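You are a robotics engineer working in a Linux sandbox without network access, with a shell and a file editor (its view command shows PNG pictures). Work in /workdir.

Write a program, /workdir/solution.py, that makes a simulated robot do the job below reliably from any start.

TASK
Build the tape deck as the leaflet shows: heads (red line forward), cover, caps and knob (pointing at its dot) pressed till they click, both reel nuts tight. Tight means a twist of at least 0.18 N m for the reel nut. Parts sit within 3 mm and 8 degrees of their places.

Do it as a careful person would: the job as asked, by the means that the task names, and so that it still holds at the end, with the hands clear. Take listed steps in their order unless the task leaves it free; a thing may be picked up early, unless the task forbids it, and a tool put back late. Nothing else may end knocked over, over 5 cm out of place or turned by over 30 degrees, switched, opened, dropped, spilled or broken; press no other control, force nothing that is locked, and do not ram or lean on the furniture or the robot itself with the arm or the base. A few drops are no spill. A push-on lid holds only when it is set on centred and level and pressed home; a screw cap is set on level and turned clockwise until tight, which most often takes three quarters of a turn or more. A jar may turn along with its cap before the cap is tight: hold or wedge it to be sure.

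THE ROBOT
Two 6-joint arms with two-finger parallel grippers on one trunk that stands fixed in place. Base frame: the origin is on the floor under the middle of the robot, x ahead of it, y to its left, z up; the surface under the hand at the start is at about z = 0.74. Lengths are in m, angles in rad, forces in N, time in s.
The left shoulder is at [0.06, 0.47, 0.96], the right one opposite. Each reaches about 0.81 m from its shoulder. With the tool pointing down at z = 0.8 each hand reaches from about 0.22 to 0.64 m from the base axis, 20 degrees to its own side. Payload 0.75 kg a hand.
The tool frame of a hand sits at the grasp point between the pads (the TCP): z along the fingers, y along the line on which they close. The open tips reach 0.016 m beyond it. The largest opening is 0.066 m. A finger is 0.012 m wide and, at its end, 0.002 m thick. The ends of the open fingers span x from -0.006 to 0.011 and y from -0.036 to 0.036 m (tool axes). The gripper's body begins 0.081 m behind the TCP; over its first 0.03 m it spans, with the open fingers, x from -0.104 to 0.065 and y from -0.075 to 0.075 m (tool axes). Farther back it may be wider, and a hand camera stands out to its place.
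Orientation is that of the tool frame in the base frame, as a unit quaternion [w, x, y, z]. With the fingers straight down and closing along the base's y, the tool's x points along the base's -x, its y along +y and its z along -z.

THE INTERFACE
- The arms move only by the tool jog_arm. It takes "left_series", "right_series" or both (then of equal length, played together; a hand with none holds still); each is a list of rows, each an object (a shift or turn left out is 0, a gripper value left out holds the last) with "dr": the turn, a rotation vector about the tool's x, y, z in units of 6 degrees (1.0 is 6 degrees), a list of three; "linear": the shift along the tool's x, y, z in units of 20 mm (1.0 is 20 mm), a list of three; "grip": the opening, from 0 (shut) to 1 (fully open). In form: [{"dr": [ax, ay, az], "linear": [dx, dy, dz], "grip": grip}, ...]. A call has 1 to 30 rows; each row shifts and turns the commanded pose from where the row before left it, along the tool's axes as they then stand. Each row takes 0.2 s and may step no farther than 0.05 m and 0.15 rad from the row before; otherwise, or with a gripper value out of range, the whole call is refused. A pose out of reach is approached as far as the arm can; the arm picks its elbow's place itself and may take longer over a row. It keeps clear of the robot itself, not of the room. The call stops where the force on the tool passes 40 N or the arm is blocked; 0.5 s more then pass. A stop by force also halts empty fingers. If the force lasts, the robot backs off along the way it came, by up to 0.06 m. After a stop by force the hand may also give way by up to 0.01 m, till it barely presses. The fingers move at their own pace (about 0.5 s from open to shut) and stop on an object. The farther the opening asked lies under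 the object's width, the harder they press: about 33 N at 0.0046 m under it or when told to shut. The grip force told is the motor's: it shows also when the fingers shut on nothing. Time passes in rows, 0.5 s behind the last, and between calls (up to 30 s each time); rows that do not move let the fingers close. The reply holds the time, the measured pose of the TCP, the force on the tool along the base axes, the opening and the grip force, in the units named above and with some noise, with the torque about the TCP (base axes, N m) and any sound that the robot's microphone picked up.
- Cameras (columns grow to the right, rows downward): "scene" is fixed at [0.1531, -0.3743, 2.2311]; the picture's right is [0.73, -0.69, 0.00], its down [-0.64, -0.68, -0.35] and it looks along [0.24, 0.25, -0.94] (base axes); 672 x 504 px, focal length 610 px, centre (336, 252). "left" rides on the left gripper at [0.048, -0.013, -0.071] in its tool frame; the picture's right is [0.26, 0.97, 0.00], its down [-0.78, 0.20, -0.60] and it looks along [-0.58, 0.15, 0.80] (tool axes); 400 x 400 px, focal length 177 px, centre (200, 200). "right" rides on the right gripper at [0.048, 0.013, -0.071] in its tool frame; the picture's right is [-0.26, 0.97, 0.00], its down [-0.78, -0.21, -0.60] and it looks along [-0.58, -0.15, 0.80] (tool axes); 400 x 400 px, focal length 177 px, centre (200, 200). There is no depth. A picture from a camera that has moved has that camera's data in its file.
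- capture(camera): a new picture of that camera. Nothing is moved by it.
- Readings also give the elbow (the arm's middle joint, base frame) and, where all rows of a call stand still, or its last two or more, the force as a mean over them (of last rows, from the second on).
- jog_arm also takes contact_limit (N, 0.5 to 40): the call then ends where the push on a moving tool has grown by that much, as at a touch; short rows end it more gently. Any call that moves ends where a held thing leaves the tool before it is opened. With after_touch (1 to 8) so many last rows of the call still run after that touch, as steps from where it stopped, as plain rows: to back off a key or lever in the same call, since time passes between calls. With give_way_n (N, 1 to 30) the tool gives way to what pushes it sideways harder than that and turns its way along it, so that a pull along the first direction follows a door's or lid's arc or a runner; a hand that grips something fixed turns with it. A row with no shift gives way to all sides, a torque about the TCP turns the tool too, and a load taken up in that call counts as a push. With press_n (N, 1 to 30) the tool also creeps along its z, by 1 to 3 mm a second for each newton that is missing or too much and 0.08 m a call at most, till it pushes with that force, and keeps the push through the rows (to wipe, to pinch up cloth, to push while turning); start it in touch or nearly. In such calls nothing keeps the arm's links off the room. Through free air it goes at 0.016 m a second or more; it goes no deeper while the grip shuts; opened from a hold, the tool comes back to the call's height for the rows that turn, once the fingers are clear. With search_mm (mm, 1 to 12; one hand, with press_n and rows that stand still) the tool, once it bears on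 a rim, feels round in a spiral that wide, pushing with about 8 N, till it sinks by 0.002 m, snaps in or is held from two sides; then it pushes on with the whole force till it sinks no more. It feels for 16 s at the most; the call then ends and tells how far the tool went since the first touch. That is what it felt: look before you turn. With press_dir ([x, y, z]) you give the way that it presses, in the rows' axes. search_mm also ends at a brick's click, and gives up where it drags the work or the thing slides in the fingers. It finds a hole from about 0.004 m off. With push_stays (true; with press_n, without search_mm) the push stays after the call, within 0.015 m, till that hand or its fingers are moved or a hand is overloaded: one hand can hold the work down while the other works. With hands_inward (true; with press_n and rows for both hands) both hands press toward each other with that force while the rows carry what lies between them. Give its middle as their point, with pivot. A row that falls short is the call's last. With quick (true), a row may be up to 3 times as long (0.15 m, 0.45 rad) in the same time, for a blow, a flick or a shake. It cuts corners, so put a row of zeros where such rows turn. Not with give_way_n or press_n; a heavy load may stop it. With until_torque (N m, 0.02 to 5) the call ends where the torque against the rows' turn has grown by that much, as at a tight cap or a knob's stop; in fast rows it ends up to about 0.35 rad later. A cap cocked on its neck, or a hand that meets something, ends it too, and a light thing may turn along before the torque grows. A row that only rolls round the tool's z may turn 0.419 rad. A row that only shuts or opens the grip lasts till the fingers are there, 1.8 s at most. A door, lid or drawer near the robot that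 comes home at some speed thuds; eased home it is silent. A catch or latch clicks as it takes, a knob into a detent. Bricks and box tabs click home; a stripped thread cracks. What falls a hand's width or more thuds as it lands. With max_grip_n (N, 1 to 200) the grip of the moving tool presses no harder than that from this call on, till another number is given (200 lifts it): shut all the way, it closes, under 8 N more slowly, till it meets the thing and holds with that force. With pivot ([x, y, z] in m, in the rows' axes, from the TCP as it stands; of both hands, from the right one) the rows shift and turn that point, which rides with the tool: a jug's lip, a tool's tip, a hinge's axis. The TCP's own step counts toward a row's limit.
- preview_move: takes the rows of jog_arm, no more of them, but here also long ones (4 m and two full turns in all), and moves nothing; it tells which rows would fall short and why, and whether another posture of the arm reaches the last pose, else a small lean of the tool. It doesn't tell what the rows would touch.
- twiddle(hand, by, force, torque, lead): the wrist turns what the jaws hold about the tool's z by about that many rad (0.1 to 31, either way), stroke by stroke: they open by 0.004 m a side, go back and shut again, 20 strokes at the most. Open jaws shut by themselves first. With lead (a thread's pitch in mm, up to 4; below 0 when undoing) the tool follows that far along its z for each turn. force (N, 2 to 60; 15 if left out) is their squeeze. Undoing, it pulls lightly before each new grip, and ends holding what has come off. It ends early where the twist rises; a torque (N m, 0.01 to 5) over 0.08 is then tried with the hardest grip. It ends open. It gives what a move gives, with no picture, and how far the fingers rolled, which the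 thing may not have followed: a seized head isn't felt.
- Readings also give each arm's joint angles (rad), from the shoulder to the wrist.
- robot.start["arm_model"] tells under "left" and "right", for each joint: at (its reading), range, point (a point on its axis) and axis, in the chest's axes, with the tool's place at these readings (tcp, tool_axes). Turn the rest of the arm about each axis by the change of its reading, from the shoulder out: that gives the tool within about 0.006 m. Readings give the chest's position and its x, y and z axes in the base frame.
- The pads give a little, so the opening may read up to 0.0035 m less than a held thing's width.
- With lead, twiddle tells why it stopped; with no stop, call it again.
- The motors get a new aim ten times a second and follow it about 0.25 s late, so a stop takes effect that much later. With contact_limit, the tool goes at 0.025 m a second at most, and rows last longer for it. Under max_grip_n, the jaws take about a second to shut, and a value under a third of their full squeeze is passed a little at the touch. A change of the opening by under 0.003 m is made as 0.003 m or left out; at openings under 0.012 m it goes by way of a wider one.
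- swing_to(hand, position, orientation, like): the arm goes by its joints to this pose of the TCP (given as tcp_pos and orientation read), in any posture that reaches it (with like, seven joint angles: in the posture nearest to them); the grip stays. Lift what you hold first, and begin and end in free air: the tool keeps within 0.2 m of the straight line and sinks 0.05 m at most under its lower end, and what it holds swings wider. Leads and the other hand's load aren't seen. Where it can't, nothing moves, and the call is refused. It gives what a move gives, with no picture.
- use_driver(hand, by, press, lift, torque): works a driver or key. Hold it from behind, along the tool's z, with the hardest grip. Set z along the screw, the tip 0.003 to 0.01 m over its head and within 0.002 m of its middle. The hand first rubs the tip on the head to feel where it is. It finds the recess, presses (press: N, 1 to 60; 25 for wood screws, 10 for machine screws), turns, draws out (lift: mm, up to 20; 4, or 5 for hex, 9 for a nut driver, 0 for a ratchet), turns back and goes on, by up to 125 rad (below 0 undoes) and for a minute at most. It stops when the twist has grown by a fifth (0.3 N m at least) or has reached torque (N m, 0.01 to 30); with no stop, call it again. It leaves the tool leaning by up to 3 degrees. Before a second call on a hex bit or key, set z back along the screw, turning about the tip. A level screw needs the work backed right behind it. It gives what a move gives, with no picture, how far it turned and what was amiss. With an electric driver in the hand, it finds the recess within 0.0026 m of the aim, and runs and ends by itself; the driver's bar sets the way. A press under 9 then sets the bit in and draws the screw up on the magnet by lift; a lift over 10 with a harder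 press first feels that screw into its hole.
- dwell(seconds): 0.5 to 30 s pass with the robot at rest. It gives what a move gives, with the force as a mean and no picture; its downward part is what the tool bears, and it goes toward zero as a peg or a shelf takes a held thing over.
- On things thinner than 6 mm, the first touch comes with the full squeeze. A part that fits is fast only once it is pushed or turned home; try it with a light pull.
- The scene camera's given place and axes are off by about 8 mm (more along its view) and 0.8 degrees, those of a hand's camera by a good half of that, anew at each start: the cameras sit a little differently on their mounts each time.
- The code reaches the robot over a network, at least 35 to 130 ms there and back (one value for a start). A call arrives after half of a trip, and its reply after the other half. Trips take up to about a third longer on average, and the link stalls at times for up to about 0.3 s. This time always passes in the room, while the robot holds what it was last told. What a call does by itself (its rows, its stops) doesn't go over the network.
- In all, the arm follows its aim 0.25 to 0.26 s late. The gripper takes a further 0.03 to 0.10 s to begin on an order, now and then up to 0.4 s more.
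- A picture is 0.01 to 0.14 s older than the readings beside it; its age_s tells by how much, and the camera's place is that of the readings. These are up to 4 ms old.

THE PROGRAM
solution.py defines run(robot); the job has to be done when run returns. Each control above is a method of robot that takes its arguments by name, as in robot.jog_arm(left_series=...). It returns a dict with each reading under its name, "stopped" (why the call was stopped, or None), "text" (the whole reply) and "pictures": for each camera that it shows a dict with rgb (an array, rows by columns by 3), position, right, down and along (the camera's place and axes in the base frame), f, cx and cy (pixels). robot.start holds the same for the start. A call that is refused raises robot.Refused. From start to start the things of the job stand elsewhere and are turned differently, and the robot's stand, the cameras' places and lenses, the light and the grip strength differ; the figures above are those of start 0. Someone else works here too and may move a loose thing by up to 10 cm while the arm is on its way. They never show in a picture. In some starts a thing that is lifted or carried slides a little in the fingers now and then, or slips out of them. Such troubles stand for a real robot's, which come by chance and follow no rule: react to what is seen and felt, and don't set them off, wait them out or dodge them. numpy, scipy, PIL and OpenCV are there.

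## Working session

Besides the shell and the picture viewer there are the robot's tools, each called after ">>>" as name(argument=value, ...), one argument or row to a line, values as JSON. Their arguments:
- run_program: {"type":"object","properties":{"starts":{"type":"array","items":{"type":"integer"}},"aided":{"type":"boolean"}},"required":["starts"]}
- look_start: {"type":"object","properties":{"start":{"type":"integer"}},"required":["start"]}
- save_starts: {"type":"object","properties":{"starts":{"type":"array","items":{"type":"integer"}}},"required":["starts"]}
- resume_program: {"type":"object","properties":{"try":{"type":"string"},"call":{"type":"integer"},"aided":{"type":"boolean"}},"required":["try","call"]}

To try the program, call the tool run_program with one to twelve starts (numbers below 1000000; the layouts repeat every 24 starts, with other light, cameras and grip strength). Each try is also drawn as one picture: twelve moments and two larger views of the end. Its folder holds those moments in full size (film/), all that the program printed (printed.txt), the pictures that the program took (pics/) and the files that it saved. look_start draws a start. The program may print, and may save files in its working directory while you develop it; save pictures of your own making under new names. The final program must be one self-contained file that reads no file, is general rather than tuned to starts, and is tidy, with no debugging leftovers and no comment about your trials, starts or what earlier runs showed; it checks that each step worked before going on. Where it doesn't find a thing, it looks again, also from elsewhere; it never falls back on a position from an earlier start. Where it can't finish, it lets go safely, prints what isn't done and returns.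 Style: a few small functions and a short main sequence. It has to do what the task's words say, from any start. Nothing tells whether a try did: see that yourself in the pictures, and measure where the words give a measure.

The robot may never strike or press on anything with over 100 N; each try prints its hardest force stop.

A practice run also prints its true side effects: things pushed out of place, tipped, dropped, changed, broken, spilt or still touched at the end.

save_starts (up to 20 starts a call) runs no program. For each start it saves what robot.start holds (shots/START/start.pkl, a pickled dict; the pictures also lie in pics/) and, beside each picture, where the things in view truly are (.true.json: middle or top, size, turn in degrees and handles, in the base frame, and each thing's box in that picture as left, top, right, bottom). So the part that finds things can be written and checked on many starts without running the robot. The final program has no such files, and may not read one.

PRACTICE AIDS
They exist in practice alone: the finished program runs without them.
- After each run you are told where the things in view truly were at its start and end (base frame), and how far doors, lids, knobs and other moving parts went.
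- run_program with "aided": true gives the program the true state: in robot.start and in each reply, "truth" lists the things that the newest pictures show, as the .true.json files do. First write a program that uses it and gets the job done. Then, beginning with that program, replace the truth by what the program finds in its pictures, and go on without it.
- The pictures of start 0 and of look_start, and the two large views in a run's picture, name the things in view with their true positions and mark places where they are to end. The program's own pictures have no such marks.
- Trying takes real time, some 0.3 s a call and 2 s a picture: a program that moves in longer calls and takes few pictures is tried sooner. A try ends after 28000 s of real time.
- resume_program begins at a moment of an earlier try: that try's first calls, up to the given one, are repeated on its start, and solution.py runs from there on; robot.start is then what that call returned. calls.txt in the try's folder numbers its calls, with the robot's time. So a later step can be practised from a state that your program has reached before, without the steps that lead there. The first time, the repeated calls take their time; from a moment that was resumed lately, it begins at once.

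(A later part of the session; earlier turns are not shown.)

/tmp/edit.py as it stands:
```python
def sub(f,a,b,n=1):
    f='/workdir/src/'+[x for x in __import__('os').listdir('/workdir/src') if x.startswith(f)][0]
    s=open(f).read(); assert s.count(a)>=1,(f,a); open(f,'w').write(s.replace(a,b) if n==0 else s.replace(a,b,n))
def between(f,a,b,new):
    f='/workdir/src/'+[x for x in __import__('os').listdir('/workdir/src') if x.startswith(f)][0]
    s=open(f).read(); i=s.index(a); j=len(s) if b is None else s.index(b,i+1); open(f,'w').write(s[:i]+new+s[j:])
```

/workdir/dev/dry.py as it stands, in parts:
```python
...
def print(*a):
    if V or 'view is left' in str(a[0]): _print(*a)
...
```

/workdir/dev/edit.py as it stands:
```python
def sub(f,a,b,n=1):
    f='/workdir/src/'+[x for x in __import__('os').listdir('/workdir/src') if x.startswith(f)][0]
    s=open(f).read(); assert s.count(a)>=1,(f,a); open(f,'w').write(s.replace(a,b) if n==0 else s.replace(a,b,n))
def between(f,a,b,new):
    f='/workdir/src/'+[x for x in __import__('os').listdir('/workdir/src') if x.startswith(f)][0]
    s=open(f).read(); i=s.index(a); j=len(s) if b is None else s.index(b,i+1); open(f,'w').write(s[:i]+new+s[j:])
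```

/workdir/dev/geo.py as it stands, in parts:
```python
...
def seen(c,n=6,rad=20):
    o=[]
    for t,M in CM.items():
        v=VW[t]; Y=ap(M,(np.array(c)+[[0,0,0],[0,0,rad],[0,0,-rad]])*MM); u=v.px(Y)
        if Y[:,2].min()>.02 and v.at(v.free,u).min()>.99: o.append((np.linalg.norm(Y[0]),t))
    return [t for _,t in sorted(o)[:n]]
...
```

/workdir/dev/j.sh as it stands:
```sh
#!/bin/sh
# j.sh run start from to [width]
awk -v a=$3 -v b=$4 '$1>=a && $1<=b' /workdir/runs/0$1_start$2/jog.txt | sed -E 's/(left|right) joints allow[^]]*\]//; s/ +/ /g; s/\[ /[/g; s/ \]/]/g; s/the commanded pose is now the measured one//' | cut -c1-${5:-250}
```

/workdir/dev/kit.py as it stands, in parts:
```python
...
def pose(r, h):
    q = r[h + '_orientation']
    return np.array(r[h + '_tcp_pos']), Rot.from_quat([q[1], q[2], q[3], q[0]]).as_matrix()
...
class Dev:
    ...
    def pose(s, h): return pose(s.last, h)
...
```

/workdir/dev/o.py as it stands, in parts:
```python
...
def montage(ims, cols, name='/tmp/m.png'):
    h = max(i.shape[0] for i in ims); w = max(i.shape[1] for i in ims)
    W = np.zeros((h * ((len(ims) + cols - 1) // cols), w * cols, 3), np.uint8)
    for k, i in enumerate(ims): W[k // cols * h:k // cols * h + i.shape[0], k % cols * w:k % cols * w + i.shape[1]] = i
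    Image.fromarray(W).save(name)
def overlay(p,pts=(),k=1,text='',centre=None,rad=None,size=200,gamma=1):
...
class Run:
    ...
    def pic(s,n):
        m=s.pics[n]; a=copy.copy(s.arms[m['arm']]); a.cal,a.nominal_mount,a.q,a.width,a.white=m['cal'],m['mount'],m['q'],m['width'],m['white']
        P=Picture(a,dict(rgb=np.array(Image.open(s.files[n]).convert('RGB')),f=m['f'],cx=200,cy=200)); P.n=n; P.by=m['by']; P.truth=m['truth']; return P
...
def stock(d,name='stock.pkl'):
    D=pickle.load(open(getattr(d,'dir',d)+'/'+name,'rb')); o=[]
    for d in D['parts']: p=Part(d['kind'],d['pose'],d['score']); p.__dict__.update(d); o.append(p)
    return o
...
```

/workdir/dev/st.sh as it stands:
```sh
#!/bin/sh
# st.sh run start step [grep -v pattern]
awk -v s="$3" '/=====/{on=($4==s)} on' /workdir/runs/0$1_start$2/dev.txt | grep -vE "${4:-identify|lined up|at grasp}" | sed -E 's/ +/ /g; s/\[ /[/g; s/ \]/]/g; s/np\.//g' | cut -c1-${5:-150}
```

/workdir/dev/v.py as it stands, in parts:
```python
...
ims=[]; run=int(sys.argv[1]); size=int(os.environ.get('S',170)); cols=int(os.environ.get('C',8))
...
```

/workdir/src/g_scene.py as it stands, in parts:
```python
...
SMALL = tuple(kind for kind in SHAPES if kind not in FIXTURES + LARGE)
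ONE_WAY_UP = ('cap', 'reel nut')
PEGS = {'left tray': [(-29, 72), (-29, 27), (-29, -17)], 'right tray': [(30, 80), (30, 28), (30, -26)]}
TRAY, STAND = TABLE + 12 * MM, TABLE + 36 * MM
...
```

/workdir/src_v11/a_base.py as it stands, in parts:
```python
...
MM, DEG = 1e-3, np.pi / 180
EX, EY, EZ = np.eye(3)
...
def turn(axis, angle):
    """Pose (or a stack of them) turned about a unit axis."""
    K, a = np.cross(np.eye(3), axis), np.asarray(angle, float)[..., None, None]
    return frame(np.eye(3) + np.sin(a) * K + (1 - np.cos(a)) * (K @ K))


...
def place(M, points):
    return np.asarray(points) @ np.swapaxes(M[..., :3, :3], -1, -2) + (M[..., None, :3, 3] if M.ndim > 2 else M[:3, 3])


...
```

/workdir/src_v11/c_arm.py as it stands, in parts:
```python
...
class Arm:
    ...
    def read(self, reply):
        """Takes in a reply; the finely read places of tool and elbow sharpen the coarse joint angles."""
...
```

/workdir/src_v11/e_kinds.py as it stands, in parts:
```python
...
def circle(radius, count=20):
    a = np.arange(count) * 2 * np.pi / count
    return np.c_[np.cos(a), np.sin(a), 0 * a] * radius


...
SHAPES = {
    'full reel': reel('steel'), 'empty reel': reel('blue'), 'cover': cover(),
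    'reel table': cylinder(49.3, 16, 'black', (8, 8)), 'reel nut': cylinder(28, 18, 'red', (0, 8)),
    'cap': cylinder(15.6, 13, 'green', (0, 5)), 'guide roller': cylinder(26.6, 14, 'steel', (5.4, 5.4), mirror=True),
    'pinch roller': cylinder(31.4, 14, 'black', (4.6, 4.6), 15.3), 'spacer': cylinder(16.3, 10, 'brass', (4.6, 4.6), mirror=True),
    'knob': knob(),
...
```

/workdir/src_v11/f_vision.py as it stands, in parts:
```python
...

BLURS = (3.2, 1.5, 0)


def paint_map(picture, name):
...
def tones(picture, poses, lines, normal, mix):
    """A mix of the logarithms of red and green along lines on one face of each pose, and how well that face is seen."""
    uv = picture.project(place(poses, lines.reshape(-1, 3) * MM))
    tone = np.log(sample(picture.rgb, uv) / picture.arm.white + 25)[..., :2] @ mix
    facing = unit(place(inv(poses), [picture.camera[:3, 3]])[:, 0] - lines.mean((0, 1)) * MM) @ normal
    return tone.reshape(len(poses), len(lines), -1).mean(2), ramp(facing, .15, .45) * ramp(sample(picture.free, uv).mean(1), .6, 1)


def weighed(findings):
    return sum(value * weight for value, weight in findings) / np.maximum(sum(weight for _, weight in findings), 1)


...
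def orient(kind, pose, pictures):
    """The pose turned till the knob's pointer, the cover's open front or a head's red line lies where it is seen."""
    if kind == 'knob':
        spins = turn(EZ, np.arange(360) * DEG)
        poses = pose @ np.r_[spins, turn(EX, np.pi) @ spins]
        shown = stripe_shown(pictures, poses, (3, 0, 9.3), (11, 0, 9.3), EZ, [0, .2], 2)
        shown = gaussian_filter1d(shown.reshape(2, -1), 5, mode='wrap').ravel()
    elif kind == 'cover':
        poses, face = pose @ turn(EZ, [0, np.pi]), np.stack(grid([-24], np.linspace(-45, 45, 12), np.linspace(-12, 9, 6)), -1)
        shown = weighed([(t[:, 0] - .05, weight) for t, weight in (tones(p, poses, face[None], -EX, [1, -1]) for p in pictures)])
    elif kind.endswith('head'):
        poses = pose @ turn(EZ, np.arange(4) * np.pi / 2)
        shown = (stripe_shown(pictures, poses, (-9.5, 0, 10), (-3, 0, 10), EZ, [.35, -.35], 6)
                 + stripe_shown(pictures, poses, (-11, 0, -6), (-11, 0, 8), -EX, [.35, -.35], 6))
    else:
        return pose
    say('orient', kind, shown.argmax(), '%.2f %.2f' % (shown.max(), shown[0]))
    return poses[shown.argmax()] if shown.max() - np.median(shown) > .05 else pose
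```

```bash
cd /workdir; dev/st.sh 38 112 19 'identify|lined up|at grasp|turned' 200 | head -70; cat src/e_*.py
```

```text
1706 3555 ===== 19 reel nut
1712 3567 inspected reel nut [-61.74 -446.53 -60.5] -> reel nut [-61.94 -446.24 -60.5] up [0. 1. 0.] score 1.04
1712 3567 move right tool z [0.12 0.6 -0.79] x [-0.15 -0.78 -0.61] way [0. 0. 1.] cost 2.0
1714 3571 hover reel nut score 1.34 moved [-0.8 -0.78 0.]
1719 3578 gripped 26.2 of 28.0 miss in tool [0.06 -0.18 0.34 -0.7 2.35 2.01]
1721 3580 gauge 0.77 was 0.63 shift [-0.98 -0.01 0.51] turn [0. 1.88 0.] w 26.2
1721 3580 next True [58. -80. 44.] up [0. 0. 1.] tool z [0.51 0.61 -0.61] cost 1.0
1723 3587 gauge 0.87 was 0.77 shift [-0.26 0.02 0.84] turn [0. 1.6 0.] w 26.2
1727 3594 pecked [5.36 -4.5 0.] [7.81 -3.26 1.9] [1.1, 0.2, 2.9]
1734 3605 pecked [0. 0. 0.] [-0.91 0.36 0.64] [-5.7, -2.9, 5.5]
1742 3617 examined reel nut [-4.17 -3.51 -14.31 0. 0. 0.] score -0.20
1744 3620 deck 0.98 [0.34 -0.04 -0. -0. 0. -0.24]
1750 3631 inspected reel nut [58. -80. 44.] -> reel nut [54.56 -88.24 24.66] up [0. 0. 1.] score -0.14
1756 3640 seek reel nut 3
1758 3642 seek reel nut 1
1800 3725 seek reel nut 18 [90 -57 9] 0.82 [35 -169 -57] 0.30
1806 3740 inspected reel nut [90.13 -57.54 9.] -> reel nut [89.72 -56.98 9.] up [0. 0. -1.] score 1.04
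1812 3754 inspected reel nut [89.72 -56.98 9.] -> reel nut [89.78 -57.25 9.] up [0. 0. -1.] score 1.01
1812 3754 PRINT Trouble with the reel nut: there is no way to get at it.
1812 3754 TROUBLE there is no way to get at it
1814 3759 deck 0.97 [-0.24 -0.07 -0. -0. 0. -1.07]
1820 3773 inspected reel nut [89.78 -57.25 9.] -> reel nut [89.7 -57.1 9.] up [0. 0. -1.] score 1.04
1820 3773 PRINT Trouble with the reel nut: there is no way to get at it.
1820 3773 TROUBLE there is no way to get at it
1822 3777 deck 0.99 [0.04 -0.02 -0. -0. 0. -1.19]
1828 3791 inspected reel nut [89.7 -57.1 9.] -> reel nut [89.68 -57.17 9.] up [0. 0. -1.] score 1.02
1828 3791 PRINT Trouble with the reel nut: there is no way to get at it.
1828 3791 TROUBLE there is no way to get at it
1830 3795 deck 1.00 [-0.01 0.06 -0. -0. 0. -0.8]
1832 3797 seek reel nut 1
1872 3878 seek reel nut 18 [43 -163 -59] 0.42
1878 3886 inspected reel nut [43.02 -163.82 -59.1] -> reel nut [44.22 -163.77 10.88] up [0.02 0.53 0.85] score 0.12
1918 3966 seek reel nut 18 [89 -57 9] 1.14
1958 4044 seek reel nut 18 [89 -57 9] 1.07 [132 155 -57] 0.41 [-13 172 -45] 0.28
1966 4070 inspected reel nut [132.34 155.29 -57.87] -> reel nut [134.22 139.46 14.] up [0. 1. 0.] score -0.12
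1973 4088 inspected reel nut [-13.41 172.01 -45.86] -> reel nut [-16.97 161.95 -59.36] up [0.02 0.95 0.32] score 0.14
1976 4098 seek reel nut 1
2018 4184 seek reel nut 18 [89 -58 9] 0.89 [45 -164 -59] 0.40
2024 4195 inspected reel nut [45.28 -164.38 -59.1] -> reel nut [41.01 -165.29 11.85] up [0. 0.53 0.85] score 0.04
2064 4276 seek reel nut 18 [89 -58 9] 1.12 [1 162 -57] 0.30 [81 767 -57] 0.25
2071 4292 inspected reel nut [1.25 162.52 -57.87] -> reel nut [12.89 169.67 14.95] up [-0.07 0.51 0.86] score 0.21
2077 4304 inspected reel nut [81.11 767.8 -57.87] -> reel nut [72.56 761.68 -60.5] up [0. 1. 0.] score -0.20
2119 4387 seek reel nut 18 [89 -57 9] 1.06 [-4 172 -45] 0.31 [-138 151 -60] 0.17
2126 4405 inspected reel nut [-138.03 151.41 -60.5] -> reel nut [-126.87 149.45 12.23] up [0.09 0.95 -0.29] score 0.04
2128 4409 seek reel nut 1 [91 -57 9] 1.26
2168 4491 seek reel nut 18 [51 -163 -59] 0.47
2174 4500 inspected reel nut [51.71 -163.69 -59.1] -> reel nut [50.23 -163.47 10.44] up [0.18 0.5 0.85] score 0.08
2215 4581 seek reel nut 18 [89 -57 9] 1.14
2255 4658 seek reel nut 18 [89 -57 9] 1.13 [132 153 -60] 0.44 [-139 145 -60] 0.44
2263 4679 inspected reel nut [132.1 153.63 -60.5] -> reel nut [134.08 137.78 14.] up [0. 1. 0.] score -0.12
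2271 4702 inspected reel nut [-139.4 145.12 -60.5] -> reel nut [-134.01 145.97 16.78] up [-0.06 0.92 0.39] score -0.04
2273 4706 seek reel nut 1 [91 -57 9] 1.22 [21 59 42] 0.30
2279 4719 inspected reel nut [21.94 59.06 42.07] -> reel nut [26.16 65.65 14.] up [0. 1. 0.] score -0.08
2319 4800 seek reel nut 18 [48 -163 -59] 0.43
2325 4808 inspected reel nut [48.04 -163.52 -59.1] -> reel nut [38.75 -151.23 9.02] up [-0.07 -0.29 -0.95] score 0.06
2366 4888 seek reel nut 18 [90 -57 9] 1.14 [-55 163 -57] 0.28
2373 4903 inspected reel nut [-55.84 163.99 -57.87] -> reel nut [-60.12 161.29 11.62] up [0.13 0.68 0.72] score -0.02
2415 4985 seek reel nut 18 [89 -57 9] 1.06 [129 157 -57] 0.35 [-11 172 -45] 0.29
2423 5011 inspected reel nut [129.58 157.27 -57.87] -> reel nut [125.27 143.85 9.] up [0. 0. 1.] score -0.22
2430 5031 inspected reel nut [-11.63 172.39 -45.86] -> reel nut [-20.02 161.22 -59.72] up [-0.2 0.88 0.43] score 0.15
2430 5031 FAILED no reel nut is to be found within reach
2431 5037 END


# ---------------------------------------------------------------- what the parts look like (sizes in mm)

def circle(radius, count=20):
    a = np.arange(count) * 2 * np.pi / count
    return np.c_[np.cos(a), np.sin(a), 0 * a] * radius


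def rows(*columns):
    """Table whose columns are points, directions or numbers, repeated where only one is given."""
    columns = [np.atleast_2d(np.asarray(c, np.float32)) for c in columns]
    count = max(len(c) for c in columns)
    return np.hstack([np.broadcast_to(c, (count, c.shape[1])) for c in columns])


class Shape:
    """Edges (point, piece, the two faces' normals, worth inside the outline) and painted spots (point, normal, area)."""

    def __init__(self, size, paint, is_round, mirror=False):
        """A mirror shows its paint only where it reflects what is above."""
        self.size, self.paint, self.is_round, self.mirror = np.array(size) * MM, paint, is_round, mirror
        self.edges, self.spots = np.zeros((0, 13), np.float32), {}
        half = np.array(size) / 2
        self.scale = np.sqrt(size[0] * size[1]) * MM
        if is_round:
            self.hull = np.r_[circle(half[0], 12) + half[2] * EZ, circle(half[0], 12) - half[2] * EZ] * MM
        else:
            self.hull = box_points(*np.c_[-half, half])

    def edge(self, points, pieces, one, other, worth=1.):
        self.edges = np.r_[self.edges, rows(points * MM, pieces * MM, one, other, worth)]
        return self

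    def spot(self, paint, points, normal, area, neutral=.5):
        """Adds spots that count for a pose where the paint shows more than neutral, else against it."""
        points = np.atleast_2d(points)
        new = rows(points * MM, normal, area * MM ** 2 / len(points), neutral)
        self.spots[paint] = np.r_[self.spots.get(paint, new[:0]), new]
        return self

    def ring(self, radius, z, normal, other, worth=1., count=20):
        around = circle(1, count)
        return self.edge(around * radius + z * EZ, np.cross(EZ, around) * radius * 2 * np.pi / count, normal, other, worth)

    def band(self, paint, inner, outer, z, normal, worth=1., neutral=.5, count=10):
        radii = np.sqrt(inner ** 2 + (outer ** 2 - inner ** 2) * np.array([.2, .65]))
        points = np.r_[circle(radii[0], count), place(turn(EZ, np.pi / count), circle(radii[1], count))] + z * EZ
        return self.spot(paint, points, normal, worth * np.pi * (outer ** 2 - inner ** 2), neutral)


def cylinder(diameter, height, paint, holes=(0, 0), hub=0, mirror=False):
    """A round part with holes of these diameters in top and bottom."""
    shape, r, around = Shape((diameter, diameter, height), paint, True, mirror), diameter / 2, circle(1)
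    for up, hole in zip((EZ, -EZ), holes):
        z = up[2] * height / 2
        shape.ring(r, z, up, around, .7).band(paint, max(hole, hub) / 2 + .5, r, z, up)
        if hole:
            shape.ring(hole / 2, z, up, up, count=10).band('hole', 0, hole * .4, z, up, 3, .3, 2)
        if hub:
            shape.ring(hub / 2, z, up, up, count=10).band('brass', hole / 2 + 1, hub / 2, z, up, 2, count=5)
        before, after = (place(turn(EZ, a), around) for a in (-np.pi / 20, np.pi / 20))
        shape.edge(around * r + z / 2 * EZ, EZ * height / 2, before, after, 0)
        shape.spot(paint, around[::2] * r + z / 2 * EZ, around[::2], np.pi * r * height)
    return shape


def cuboid(size, paint, bevel=0., mirror=False, count=5):
    shape, half = Shape(size, paint, False, mirror), np.array(size) / 2
    t = (np.arange(count)[:, None] + .5) / count * 2 - 1
    for a, b, c in (np.roll(np.eye(3), k, 0) for k in range(3)):
        for i, j in ((1, 1), (1, -1), (-1, 1), (-1, -1)):
            shape.edge((i * a + j * b + t * c) * (half - .3 * bevel), 2 * c * half / count, i * a, j * b, .5)
        u, v = np.array(grid([-.65, 0, .65], [-.65, 0, .65]))[..., None]
        for i in (1, -1):
            shape.spot(paint, (u * a + v * b + i * c) * half, i * c, 4 * (a @ half) * (b @ half))
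    return shape


def painted_line(shape, paint, start, end, normal, worth):
    """A thin line that stands out from what is beside it."""
    points = np.linspace(start, end, 6)
    beside = 3.5 * unit(np.cross(normal, np.subtract(end, start)))
    shape.spot(paint, points, normal, worth, .15)
    return shape.spot(paint, np.r_[points + beside, points - beside], normal, -worth, 0)


def head(paint, mirror=False):
    shape = cuboid((22, 20, 20), paint, 2, mirror)
    painted_line(shape, 'red', (-10, 0, 10), (-2, 0, 10), EZ, 200)
    painted_line(shape, 'red', (-11, 0, -7), (-11, 0, 9), -EX, 300)
    plug = cuboid((8, 12, 8), 'green').spots['green']
    shape.spot('green', plug[:, :3] / MM - 14 * EZ, plug[:, 3:6], 1000, 0)
    shape.hull = np.r_[shape.hull, box_points((-4, 4), (-6, 6), (-18, -17))]
    return shape


def knob():
    return painted_line(cylinder(25, 17, 'black', (0, 5)), 'white', (2, 0, 9), (12, 0, 9), EZ, 300)


def cover():
    """A box that is open below and at the front."""
    shape = cuboid((48, 124.5, 35), 'teal', count=8)
    front = shape.edges[:, 0] < -23 * MM
    shape.edges[front & (shape.edges[:, 2] < -17 * MM), :3] += [0, 0, 31.5 * MM]
    spots = shape.spots['teal']
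    spots[spots[:, 3] < -.5, 6:] *= [-.5, 1]
    return shape


def reel(paint):
    """A hub and a rim joined by three spokes, the first along x."""
    shape = Shape((127, 127, 12), paint, True)
    shape.ring(63.7, 6, EZ, circle(1, 40), count=40).ring(3.4, 6, EZ, EZ, count=10).ring(63.7, -6, -EZ, circle(1, 40), count=40)
    shape.band(paint, 55, 63, 6, EZ, 2, count=20).band(paint, 6, 21, 6, EZ, 2)
    radii = np.linspace(26, 50, 4)[:, None]
    for spoke in (0, 120, 240):
        ways = turn(EZ, (spoke + np.array([-18.5, 18.5, -9, 9, 32, 50, 70, 88])) * DEG)[:, :3, 0]
        for way in ways[:2]:
            shape.edge(radii * way + 6 * EZ, 8 * way, EZ, EZ, .6)
        for radius in (22, 54):
            shape.edge(radius * ways[4:] + 6 * EZ, np.cross(EZ, ways[4:]) * radius * .36, EZ, EZ, .6)
        shape.spot(paint, (radii[1::2] * ways[2:4, None]).reshape(-1, 3) + 6 * EZ, EZ, 1200)
        shape.spot(paint, (radii[1:3] * ways[5:7, None]).reshape(-1, 3) + 6 * EZ, EZ, -1200)
    return shape


SHAPES = {
    'full reel': reel('steel'), 'empty reel': reel('blue'), 'cover': cover(),
    'reel table': cylinder(49.3, 16, 'black', (8, 8)), 'reel nut': cylinder(28, 18, 'red', (0, 8)),
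    'cap': cylinder(15.6, 13, 'green', (0, 5)), 'guide roller': cylinder(26.6, 14, 'steel', (5.4, 5.4), mirror=True),
    'pinch roller': cylinder(31.4, 14, 'black', (4.6, 4.6), 15.3), 'spacer': cylinder(16.3, 10, 'brass', (4.6, 4.6), mirror=True),
    'knob': knob(),
    'erase head': head('black'), 'record head': head('brass', True), 'play head': head('steel'),
    'left tray': cuboid((119, 189, 12), 'pine', count=8), 'right tray': cuboid((119, 209, 12), 'pine', count=8),
    'leaflet': cuboid((297, 420, 1), 'steel', count=12), 'stand': cylinder(72, 36, 'pine'), 'spindle': cylinder(14, 20, 'steel')}
```

```bash
cd /workdir; cat dev/v.py; cat > /tmp/a.py <<'E'
exec(open('/workdir/dev/o.py').read())
R=Run(38,112); ims=[]
for m in R.meta:
    if m.get('inspected')=='reel nut' and m['score']>.8 and m['n'] in (1152,1311,1338,1364,1557,1712):
        for n in m['views']:
            p=R.pic(n); ims.append(overlay(p,[place(m['pose'],[[0,0,-.009]])],text=n,centre=m['pose'][:3,3],rad=.028,size=160,gamma=.8))
montage(ims,9)
E
OMP_NUM_THREADS=1 python3 /tmp/a.py
```

```text
"""v.py run start n[,n..] ...: the pictures behind the notes at these calls, with the fitted shape."""
exec(open('/workdir/dev/o.py').read())
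ims=[]; run=int(sys.argv[1]); size=int(os.environ.get('S',170)); cols=int(os.environ.get('C',8))
for a in sys.argv[2:]:
    s,ns=a.split(':'); R=Run(run,int(s))
    for n in map(int,ns.split(',')):
        for m in [m for m in R.meta if m['n']==n and not m.get('pic')]:
            kind=[m[k] for k in('inspected','examined','watched','gauge') if k in m][0]; sh=SHAPES[kind]
            for v in m.get('views',[n]):
                p=R.pic(v); M=m.get('pose',m.get('seen'))
                if 'gauge' in m: p.from_hand()
                ims.append(show(sh,M,p,'%s %d %s %.2f'%(s,v,kind[:6],m['score']),size) if not os.environ.get('RAW') else overlay(p,text='%s %d %s'%(s,v,kind[:6]),centre=M[:3,3],rad=sh.size.max()*.6+float(os.environ['RAW']),size=size,gamma=.8))
montage(ims,cols)
```

View /tmp/m.png

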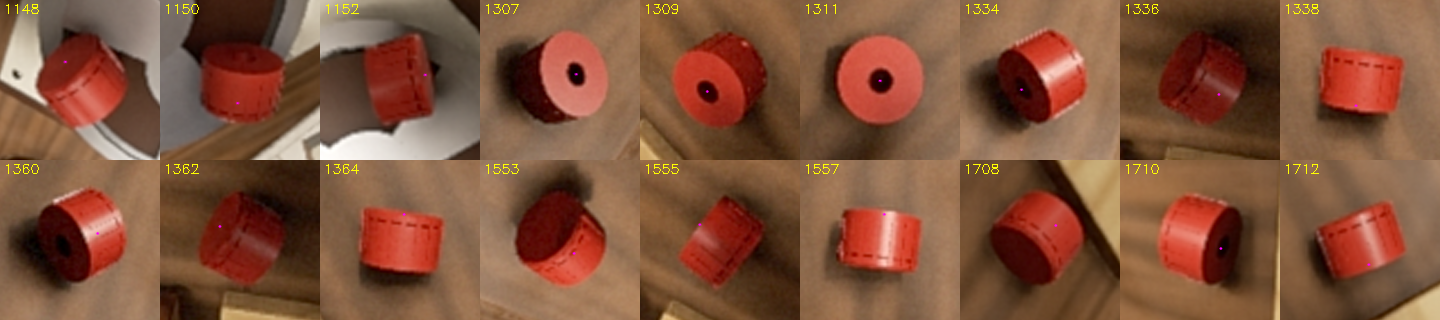

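```bash
cd /workdir; dev/j.sh 38 112 1724 1738 260; echo; dev/j.sh 38 112 1087 1098 260;  dev/j.sh 38 112 1106 1120 260; for d in runs/031* runs/038*; do echo $d; grep -E "pecked|examined reel nut|=====.*nut" $d/dev.txt | sed -E 's/ +/ /g; s/\[ /[/g; s/ \]/]/g' | awk '/=====/{printf "\n  "} /pecked/{gsub(/\]/,"",$9); printf "p%s ",$9} /examined/{printf "E(%s %s %s) ",$6,$7,$8}'; echo; done 2>/dev/null | cut -c1-250
```

```text
1724 3589.0 r follow 4 q [288 385 2021 1806 413 929] tip [67.42 -79.65 49.53] w 26.2 F [1.1, 1.2, 2.0] T [0.01, 0.05, -0.04] G 29.0 | 
1725 3590.7 r settle 5 q [283 391 2024 1829 427 897] tip [67.23 -79.99 47.61] w 26.2 F [0.8, 0.2, 0.5] T [-0.05, 0.02, -0.01] G 29.2 | 
1726 3592.7 r press 6 {'press_n': 5} q [282 412 2025 1895 440 838] tip [69.06 -79.48 41.98] w 26.2 F [-1.1, 0.2, 5.6] T [0.01, 0.07, 0.02] G 28.9 | 
1727 3593.8 r ease_off 1 {'contact_limit': 0.5} stopped in row 1 (right hand): the force on the tool changed by as much as was asked; the commanded pose now lies on the row's line, as far along as the tool got q [282 413 2023 1892 441 845] tip [69.26 -79.13 42
1728 3595.5 r follow 2 {'contact_limit': 10} q [281 387 2021 1843 429 890] tip [69.83 -80.12 51.93] w 26.2 F [0.6, -1.0, -2.0] T [0.01, -0.02, 0.05] G 29.1 | 
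1729 3596.6 r follow 2 q [301 379 2037 1850 412 901] tip [62.06 -75.23 48.92] w 26.2 F [2.7, 0.6, -2.4] T [0.01, 0.01, 0.03] G 29.4 | 
1730 3598.3 r settle 5 q [302 376 2047 1878 416 869] tip [60.56 -75.65 49.07] w 26.2 F [0.8, 0.7, 1.0] T [-0.02, 0.03, 0.0] G 28.7 | 
1731 3600.1 r settle 5 q [303 379 2045 1845 410 897] tip [58.98 -75.94 45.83] w 26.2 F [-1.6, -0.9, 0.8] T [-0.03, 0.0, 0.01] G 29.1 | 
1732 3601.9 r settle 5 q [300 382 2038 1839 416 901] tip [60.72 -75.62 46.73] w 26.2 F [0.0, 0.4, 0.2] T [-0.03, -0.04, 0.02] G 28.6 | 
1733 3603.9 r press 6 {'press_n': 5} q [297 400 2043 1888 429 841] tip [60.51 -75.55 40.52] w 26.2 F [-11.1, -6.5, 10.0] T [0.03, -0.05, 0.07] G 29.0 | 
1734 3605.0 r ease_off 1 {'contact_limit': 0.5} stopped in row 1 (right hand): the force on the tool changed by as much as was asked; the commanded pose now lies on the row's line, as far along as the tool got q [297 400 2043 1890 432 841] tip [60.48 -75.51 40
1735 3606.6 r follow 2 {'contact_limit': 10} stopped in row 1 (right hand): the force on the tool changed by as much as was asked; the commanded pose now lies on the row's line, as far along as the tool got q [300 390 2034 1848 419 892] tip [61.82 -74.72 45.15
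1736 3607.9 r grip 1 q [300 390 2034 1852 420 890] tip [61.86 -74.79 45.14] w 38.1 F [0.6, 0.6, 0.6] T [0.02, -0.02, 0.07] G 0.0 | 
1737 3609.5 r follow 4 q [300 262 2010 1502 396 1271] tip [60.04 -76.66 95.28] w 38.1 F [0.3, 0.2, -1.6] T [0.01, -0.02, -0.01] G 0.1 | 
1738 3610.6 r grip 1 q [300 260 2009 1493 394 1284] tip [60.28 -77.23 96.12] w 65.9 F [-0.6, -0.3, -2.3] T [0.03, 0.03, 0.0] G 0.0 | 

1087 2294.7 r settle 5 q [728 809 942 -103 1109 -2721] tip [64.35 75.89 47.69] w 26.9 F [0.3, -0.4, 0.1] T [0.01, 0.0, 0.01] G 28.9 | 
1088 2296.4 r settle 5 q [731 808 949 -105 1113 -2723] tip [61.68 75. 45.48] w 26.9 F [0.0, -0.5, 1.3] T [-0.01, 0.0, -0.01] G 29.3 | 
1089 2298.5 r press 6 {'press_n': 5} q [731 814 958 -108 1086 -2723] tip [63.67 76.52 40.28] w 26.9 F [-1.1, 0.1, 7.6] T [0.0, 0.07, -0.01] G 29.0 | 
1090 2299.7 r ease_off 1 {'contact_limit': 0.5} stopped in row 1 (right hand): the force on the tool changed by as much as was asked; the commanded pose now lies on the row's line, as far along as the tool got q [731 813 960 -110 1081 -2722] tip [64.33 76.76 4
1091 2301.5 r follow 2 {'contact_limit': 10} q [730 808 945 -109 1112 -2723] tip [63.13 74.99 46.7] w 26.9 F [0.5, 0.0, -1.3] T [0.0, -0.03, 0.01] G 28.8 | 
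1092 2302.8 r follow 2 q [743 816 915 -109 1130 -2712] tip [60.47 83.02 51.53] w 26.9 F [-3.3, -4.5, -0.3] T [-0.03, -0.04, 0.04] G 29.0 | 
1093 2304.7 r settle 5 q [739 820 930 -105 1116 -2714] tip [60.54 80.91 44.5] w 26.9 F [-1.6, -1.7, 0.0] T [0.05, -0.05, -0.01] G 29.0 | 
1094 2306.7 r press 6 {'press_n': 5} q [739 829 933 -105 1105 -2714] tip [60.89 81.3 38.83] w 26.9 F [-3.9, -2.3, 11.3] T [-0.22, 0.15, 0.03] G 28.9 | 
1095 2307.9 r ease_off 1 {'contact_limit': 0.5} stopped in row 1 (right hand): the force on the tool changed by as much as was asked; the commanded pose now lies on the row's line, as far along as the tool got q [739 828 934 -104 1107 -2714] tip [60.46 81.11 3
1096 2309.4 r grip 1 q [739 828 935 -104 1102 -2714] tip [61.01 81.71 38.92] w 37.8 F [0.2, 0.4, 1.1] T [-0.01, 0.01, -0.02] G 0.1 | 
1097 2311.0 r follow 4 q [739 793 824 -99 1256 -2724] tip [59.69 79.8 90.57] w 37.8 F [0.5, -0.1, -1.5] T [-0.02, -0.02, -0.06] G 0.1 | 
1098 2312.5 r grip 1 q [739 791 819 -95 1257 -2733] tip [59.71 81.16 93.64] w 65.9 F [2.5, 1.8, -0.5] T [-0.03, 0.04, 0.01] G 0.0 | 
1106 2328.5 r settle 5 q [589 900 770 374 1280 -1225] tip [57.15 82.77 53.99] w 43.8 F [0.0, 0.7, 1.4] T [-0.03, 0.02, -0.01] G 0.1 | 
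1107 2330.4 r settle 5 q [587 901 778 375 1276 -1226] tip [56.89 81.47 50.95] w 43.8 F [1.4, 1.4, 0.5] T [-0.01, -0.01, -0.04] G 0.0 | 
1108 2332.2 r settle 5 q [587 901 764 374 1292 -1222] tip [56.85 81.31 55.06] w 43.8 F [-3.5, -2.4, 0.2] T [-0.01, -0.03, 0.07] G 0.1 | 
1109 2334.0 r settle 5 q [587 900 760 374 1282 -1214] tip [59.45 83.11 57.] w 43.8 F [-1.4, -0.6, 0.0] T [-0.02, 0.01, -0.06] G 0.0 | 
1110 2335.8 r settle 5 q [587 900 762 374 1288 -1222] tip [57.88 82.15 55.98] w 43.8 F [-1.6, -1.8, 0.9] T [0.0, 0.0, -0.02] G 0.0 | 
1111 2337.7 r follow 5 q [586 921 790 380 1241 -1239] tip [59.06 82.89 36.] w 43.8 F [1.3, 1.2, 0.6] T [0.0, 0.0, -0.02] G 0.1 | 
1112 2338.9 r grip 1 q [587 921 797 382 1240 -1239] tip [57.42 82.5 33.8] w 26.6 F [-2.1, -0.7, 0.8] T [-0.02, 0.06, -0.05] G 29.1 | 
1113 2345.7 r follow 30 {'until_torque': 0.3} q [816 913 793 -365 1248 1175] tip [61.84 78.28 39.77] w 26.6 F [-3.7, -4.0, -0.4] T [0.04, 0.06, 0.04] G 29.5 | 
1114 2346.8 r grip 1 q [817 915 789 -370 1251 1176] tip [62.05 78.4 40.35] w 43.5 F [-3.3, -3.2, 0.8] T [0.03, -0.01, 0.0] G 0.0 | 
1115 2350.9 r follow 17 q [590 907 817 383 1228 -1237] tip [55.6 83.68 36.49] w 43.5 F [-3.6, -3.2, -0.2] T [-0.02, -0.01, -0.02] G 0.1 | 
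1116 2352.1 r follow 2 q [588 917 791 379 1241 -1237] tip [58.77 83.62 37.98] w 43.5 F [-3.9, -2.2, -0.1] T [0.01, -0.01, -0.05] G 0.1 | 
1117 2353.4 r grip 1 q [590 918 789 376 1246 -1238] tip [57.42 83.71 37.54] w 7.0 F [-5.8, -3.5, 1.0] T [0.0, 0.08, 0.05] G 29.1 | 
1118 2354.6 r grip 1 q [589 922 782 375 1246 -1239] tip [59.23 83.71 37.56] w 44.2 F [-4.1, -2.8, -0.4] T [0.01, -0.02, 0.02] G 0.1 | 
1119 2356.1 r follow 4 q [585 908 645 366 1397 -1183] tip [59.41 82.16 86.67] w 44.2 F [-0.5, -0.5, -1.0] T [0.01, 0.03, 0.02] G 0.0 | 
1120 2357.3 r grip 1 q [586 906 642 364 1395 -1182] tip [60.09 82.87 88.74] w 65.9 F [3.8, 1.8, -0.6] T [0.02, 0.03, 0.01] G 0.1 | 
runs/031_start100

  p4.46 p2.39 E([0.06 0.91 -0.4) E([-0.12 0.71 -6.93) 
  p3.19 p1.47 E([0.5 0.36 -0.54) E([0.23 0.79 -7.25) 
runs/031_start101

  p1.91 p1.14 p1.71 p1.64 p1.05 p0.51 E([0.27 1.36 -1.28) E([-0.07 0.78 -6.71) 
  p2.49 p2.66 p1.12 E([0.55 0.33 -1.04) E([0.2 0.67 -7.85) 
runs/031_start102

  p2.64 p1.16 E([0.87 1.19 -0.69) E([0.54 0.68 -7.26) 
  p-0.05 p-1.86 E([0.4 0.28 -0.93) E([-0.19 0.95 -7.71) 
runs/031_start104

  p2.56 p0.8 E([0.78 0.44 0.14) E([0.3 0.44 -6.05) 
  p2.12 p0.62 E([0.51 0.09 -0.6) E([0.67 0.55 -7.3) 
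runs/031_start105

  p3.32 p1.6 E([1.07 -0.09 -0.91) E([1.03 0.1 -5.71) 
  p2.72 p1.1 E([0.57 0.16 -0.69) E([0.46 0.01 -8.41) 
runs/031_start106

  p2.66 p1.41 p3.18 p2.93 p1.2 E([1.4 1.08 -0.4) E([0.9 0.61 -6.48) 
  p2.64 p1.08 E([0.97 0.86 -0.59) E([0.44 0.53 -7.28) 
runs/031_start109

  p-0.63 p-1.94 E([0.22 -0.53 0.96) E([0.05 -0.08 -6.04) 
  p2.17 p0.7 E([0.69 0.02 -1.02) E([0.53 0.15 -8.09) 
runs/031_start111

  p2.08 p0.37 E([0.29 -0.04 0.03) E([0.2 -0.08 -5.23) 
  p2.03 p2.3 p0.46 E([0.4 0.27 -0.25) E([0.16 0.58 -7.13) 
runs/031_start96

  p1.64 p-0.09 E([0.64 -0.35 -0.53) E([1.6 -1.39 -6.75) 
  p2.43 p1. E([0.07 0.23 -0.55) E([0.03 0.09 -7.6) 
runs/031_start98

  p0.88 p-1.01 E([0.89 -0.1 1.91) E([0.91 -0.27 -5.3) 
  p2.49 p2.48 p2.61 p2.56 p2.52 p0.87 E([0.52 -0.2 -1.45) E([0.71 0.11 -8.38) 
runs/038_start107

  p3.68 p1.97 E([0.58 -0.16 -0.5) E([0.64 -0.32 -5.08) 
  p3.12 p1.53 E([0.45 0.15 -0.54) E([0.65 0.37 -8.34) 
runs/038_start110

  p2.49 p0.6 E([-0.15 0.54 -1.1) E([0.12 0.05 -9.02) 
  p3.02 p1.54 E([0.4 1. -0.93) E([-0.25 0.98 -7.31) 
runs/038_start112

  p2.91 p1.5 E([0.39 0.25 2.01) E([-0.19 -3.58 -15.73) p0.44 p0.26 p0.26 p0.28 p0.43 p0.19 p0.59 p0.28 p0.21 p0.2 p0.32 p0.32 p0.09 p0.4 p0.35 p1.48 p1.92 p2.81 p1.85 p2.78 p1.74 p2.46 p2.97 p2.5 p2.5 p2.48 p2.57 p1.66 E([-0.69 -6.77 -4.73) E([-5.21 
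  p1.9 p0.64 E([-4.17 -3.51 -14.31) 
runs/038_start113

  p1.46 p-0.33 E([0.41 0.34 0.32) E([0.84 0.33 -5.03) 
  p2.25 p0.85 E([0.99 0.93 -1.) E([0.38 1.51 -8.12) 
runs/038_start114

  p0.81 p0.21 p-0.38 p-0.41 E([0.07 0.5 -0.7) E([0.02 0.6 -6.25) 
  p0.85 p-0.37 p0.9 p-0.67 E([0.52 0.11 -0.44) E([0.07 0.65 -7.15) 
runs/038_start115

  p2.3 p0.82 E([0.98 0.14 -0.51) E([0.84 -0.23 -5.41) 
  p3.15 p1.34 E([0.8 -0.98 0.75) E([0.36 0.13 -7.21) 
runs/038_start116

runs/038_start117

  p3.1 p3.21 p1.71 E([1.19 -0.11 0.54) E([1.16 -0.87 -5.93) 
  p2.6 p1.16 E([1.35 -0.09 -0.74) E([1.23 -0.39 -8.5) 
runs/038_start118

  p3.1 p1.17 E([0.85 -0.5 -0.5) E([1.19 -0.32 -7.42) E([1.14 -0.39 -7.62) 
  p2.3 p0.36 E([0.46 -0.47 -0.42) E([-0.28 0.09 -6.8) 
runs/038_start119

  p0.6 p-1.35 E([0.63 1.05 -0.26) E([0.65 0.49 -5.32) 
  p1.11 p-0.24 E([0.55 0.36 -0.2) E([0.5 1.44 -7.39) 
runs/038_start97

runs/038_start99
```

```bash
cd /workdir; for d in runs/02[5-9]* runs/03*; do [ -f $d/jog.txt ] || continue; grep -B1 "follow 2 {'contact_limit': 10} stopped" $d/jog.txt | sed -E 's/stopped in row.*got q \[[^]]*\]//; s/ +/ /g' | cut -c1-170 | sed "s|^|$(basename $d) |"; done
```

```text
038_start112 1734 3605.0 r ease_off 1 {'contact_limit': 0.5} tip [ 60.48 -75.51 40.7 ] w 26.2 F [-5.7, -2.9, 5.5] T [0.07, -0.05, 0.11] G 29.1 | right joints allow a turn about the to
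038_start112 1735 3606.6 r follow 2 {'contact_limit': 10} tip [ 61.82 -74.72 45.15] w 26.2 F [0.7, -0.4, 0.3] T [-0.03, 0.03, -0.05] G 28.7 | right joints allow a turn about the tool'
038_start114 1408 3193.0 r ease_off 1 {'contact_limit': 0.5} tip [60.56 86.35 40.61] w 25.2 F [-3.2, -1.9, 3.2] T [-0.06, 0.0, -0.04] G 32.6 | right joints allow a turn about the tool
038_start114 1409 3194.5 r follow 2 {'contact_limit': 10} tip [60.47 86.75 40.74] w 25.2 F [-0.5, -0.8, -0.5] T [-0.02, 0.0, -0.05] G 33.0 | right joints allow a turn about the tool's
```

```bash
cd /workdir; cat > /tmp/e.py <<'E'
exec(open('/workdir/dev/edit.py').read())
sub('f_', '''    """The pose turned till the knob's pointer, the cover's open front or a head's red line lies where it is seen."""''',
 '''    """The pose turned till the knob's pointer, the cover's open front, a head's red line or a blind hole lies where it is seen."""''')
sub('f_', '''    else:
        return pose
    say('orient\'''', '''    elif kind in ONE_WAY_UP:
        poses, (width, _, height) = pose @ turn(EX, [0, np.pi]), SHAPES[kind].size / MM
        rings = np.r_[[circle(.35 * width, 8)], circle(1, 8) + np.r_[[0 * EZ], circle(1.5, 6)][:, None]] - height / 2 * EZ
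        shown = weighed([(t[:, 0] - t[:, 1:].min(1) - .25, weight) for t, weight in (tones(p, poses, rings, -EZ, [1, 1]) for p in pictures)])
    else:
        return pose
    say('orient\'''')
sub('g_', "ONE_WAY_UP = ('cap', 'reel nut')\n", "")
sub('f_', "BLURS = (3.2, 1.5, 0)\n", "BLURS = (3.2, 1.5, 0)\nONE_WAY_UP = ('cap', 'reel nut')\n")
E
python3 /tmp/e.py; cat > /tmp/a.py <<'E'
exec(open('/workdir/dev/o.py').read())
def say(*a): pass
ims=[]; res=[]
for d in sorted(glob.glob('/workdir/runs/03[18]*')+glob.glob('/workdir/runs/025*')):
    if not os.path.exists(d+'/stock.pkl'): continue
    run,s=int(d.split('/')[-1][:3]),int(d.split('start')[-1]); R=Run(run,s)
    for m in R.meta:
        kind=m.get('inspected') or m.get('examined')
        if kind in ONE_WAY_UP and m['score']>.5:
            pictures=[R.pic(n) for n in m['views']]; pose=m['pose']
            poses, (width, _, height) = pose @ turn(EX, [0, np.pi]), SHAPES[kind].size / MM
            rings = np.r_[[circle(.35 * width, 8)], circle(1, 8) + np.r_[[0 * EZ], circle(1.5, 6)][:, None]] - height / 2 * EZ
            F=[(t[:, 0] - t[:, 1:].min(1), weight) for t, weight in (tones(p, poses, rings, -EZ, [1, 1]) for p in pictures)]
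            res.append((run,s,m['n'],kind,'examined' in m,pose[2,2],F))
pickle.dump(res,open('/tmp/res.pkl','wb'))
for kind in ONE_WAY_UP:
  for ex in (0,1):
    v=[weighed(F)[1] for *_,k,e,u,F in res if k==kind and u>.9 and e==ex]; print(kind,ex,len(v),np.percentile(v,[0,10,50,90,100]))
for run,s,n,kind,e,u,F in res:
    if u<.9: print(run,s,n,kind,'%.2f'%u,'hole face',[(round(float(c[0]),2),round(float(w[0]),1)) for c,w in F if w[0]>.05],'top',[(round(float(c[1]),2),round(float(w[1]),1)) for c,w in F if w[1]>.05])
E
OMP_NUM_THREADS=1 python3 /tmp/a.py
```

```text
cap 0 92 [-0.033  0.031  0.052  0.089  0.359]
cap 1 86 [0.01  0.03  0.065 0.107 0.153]
reel nut 0 55 [-0.037  0.001  0.017  0.068  0.195]
reel nut 1 115 [-0.01   0.004  0.024  0.058  0.344]
25 73 1005 reel nut 0.00 hole face [(0.05, 0.4)] top [(0.44, 1.0)]
25 73 1048 reel nut 0.12 hole face [(1.26, 0.4)] top []
25 73 1054 reel nut 0.10 hole face [(1.16, 0.5)] top []
25 73 1085 reel nut 0.00 hole face [(0.69, 1.0)] top [(-0.03, 0.9)]
25 73 1157 reel nut -1.00 hole face [(3.15, 1.0), (1.88, 1.0), (3.1, 1.0)] top []
25 73 1163 reel nut -1.00 hole face [(2.97, 1.0), (1.88, 1.0), (3.19, 1.0)] top []
25 73 1195 reel nut 0.00 hole face [(0.94, 1.0)] top [(0.08, 0.8)]
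25 73 1333 reel nut 0.78 hole face [] top [(0.02, 1.0), (-0.01, 0.1), (-0.01, 1.0)]
25 75 1424 reel nut 0.88 hole face [] top [(-0.01, 1.0), (-0.17, 0.5), (0.04, 1.0)]
25 79 882 reel nut -1.00 hole face [(2.23, 1.0), (1.96, 1.0), (2.54, 1.0)] top []
25 79 888 reel nut -1.00 hole face [(2.31, 1.0), (2.09, 1.0), (2.75, 1.0)] top []
25 79 918 reel nut 0.00 hole face [(0.81, 1.0)] top [(0.03, 0.6)]
25 84 1373 reel nut 0.81 hole face [] top [(0.02, 1.0), (0.0, 1.0)]
25 86 1173 reel nut 0.00 hole face [(0.55, 1.0)] top [(0.2, 0.6)]
25 88 1649 reel nut 0.00 hole face [(0.02, 0.5)] top [(0.29, 1.0)]
25 88 1710 reel nut 0.00 hole face [(0.61, 0.2)] top [(-0.05, 1.0)]
25 93 1190 reel nut 0.00 hole face [(-0.43, 1.0)] top []
25 93 1196 reel nut 0.00 hole face [(-0.38, 1.0)] top []
25 93 1204 reel nut 0.00 hole face [(-0.36, 1.0)] top []
25 93 1212 reel nut 0.00 hole face [(-0.32, 1.0)] top []
25 93 1220 reel nut 0.00 hole face [(-0.37, 1.0)] top []
25 93 1228 reel nut 0.00 hole face [(-0.39, 1.0)] top []
25 93 1236 reel nut 0.00 hole face [(-0.41, 1.0)] top []
25 93 1244 reel nut -0.15 hole face [] top [(-0.37, 1.0)]
25 93 1252 reel nut 0.00 hole face [(-0.32, 1.0)] top []
25 93 1260 reel nut 0.00 hole face [(-0.35, 1.0)] top []
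25 93 1268 reel nut 0.00 hole face [(-0.37, 1.0)] top []
25 93 1276 reel nut 0.00 hole face [(-0.4, 1.0)] top []
25 93 1284 reel nut 0.00 hole face [(-0.39, 1.0)] top []
25 93 1292 reel nut 0.00 hole face [(-0.32, 1.0)] top []
25 93 1300 reel nut 0.00 hole face [(-0.27, 1.0)] top []
25 93 1308 reel nut 0.00 hole face [(-0.42, 1.0)] top []
25 93 1316 reel nut 0.00 hole face [(-0.35, 1.0)] top []
25 93 1324 reel nut 0.00 hole face [(-0.42, 1.0)] top []
25 93 1332 reel nut 0.00 hole face [(-0.37, 1.0)] top []
25 93 1340 reel nut 0.00 hole face [(-0.41, 1.0)] top []
38 110 1689 reel nut 0.00 hole face [(0.77, 1.0)] top [(0.06, 0.5)]
38 112 1145 reel nut -0.15 hole face [(-0.1, 0.8)] top [(-0.01, 0.8)]
38 112 1152 reel nut -0.14 hole face [(-0.06, 0.8)] top [(-0.01, 0.7)]
38 112 1311 reel nut -1.00 hole face [(3.41, 1.0), (2.07, 1.0), (2.87, 1.0)] top []
38 112 1338 reel nut 0.00 hole face [(0.77, 1.0)] top [(0.1, 0.5)]
38 112 1364 reel nut 0.00 hole face [(0.01, 0.5)] top [(0.95, 1.0)]
38 112 1494 reel nut -0.82 hole face [(2.79, 1.0), (1.39, 1.0), (1.79, 1.0)] top []
38 112 1528 reel nut 0.00 hole face [(0.71, 1.0)] top []
38 112 1557 reel nut 0.00 hole face [] top [(-0.04, 1.0)]
38 112 1712 reel nut 0.00 hole face [(0.96, 1.0)] top [(-0.03, 1.0)]
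38 112 1806 reel nut -1.00 hole face [(2.29, 1.0), (1.66, 1.0), (1.78, 1.0)] top []
38 112 1812 reel nut -1.00 hole face [(2.5, 1.0), (1.5, 1.0), (2.08, 1.0)] top []
38 112 1820 reel nut -1.00 hole face [(2.47, 1.0), (1.51, 1.0), (1.83, 1.0)] top []
38 112 1828 reel nut -1.00 hole face [(2.47, 1.0), (1.47, 1.0), (1.93, 1.0)] top []
38 114 1331 reel nut -0.67 hole face [(0.07, 0.4), (0.02, 1.0)] top []
38 114 1359 reel nut 0.00 hole face [(0.69, 1.0)] top []
38 117 655 cap -1.00 hole face [(2.88, 1.0), (2.29, 1.0), (2.81, 1.0)] top []
38 117 661 cap -1.00 hole face [(3.16, 1.0), (2.17, 1.0), (2.81, 1.0)] top []
38 117 688 cap 0.00 hole face [] top [(0.01, 1.0), (0.01, 0.4)]
38 119 1282 reel nut 0.00 hole face [(0.18, 1.0)] top [(0.12, 0.7)]
```

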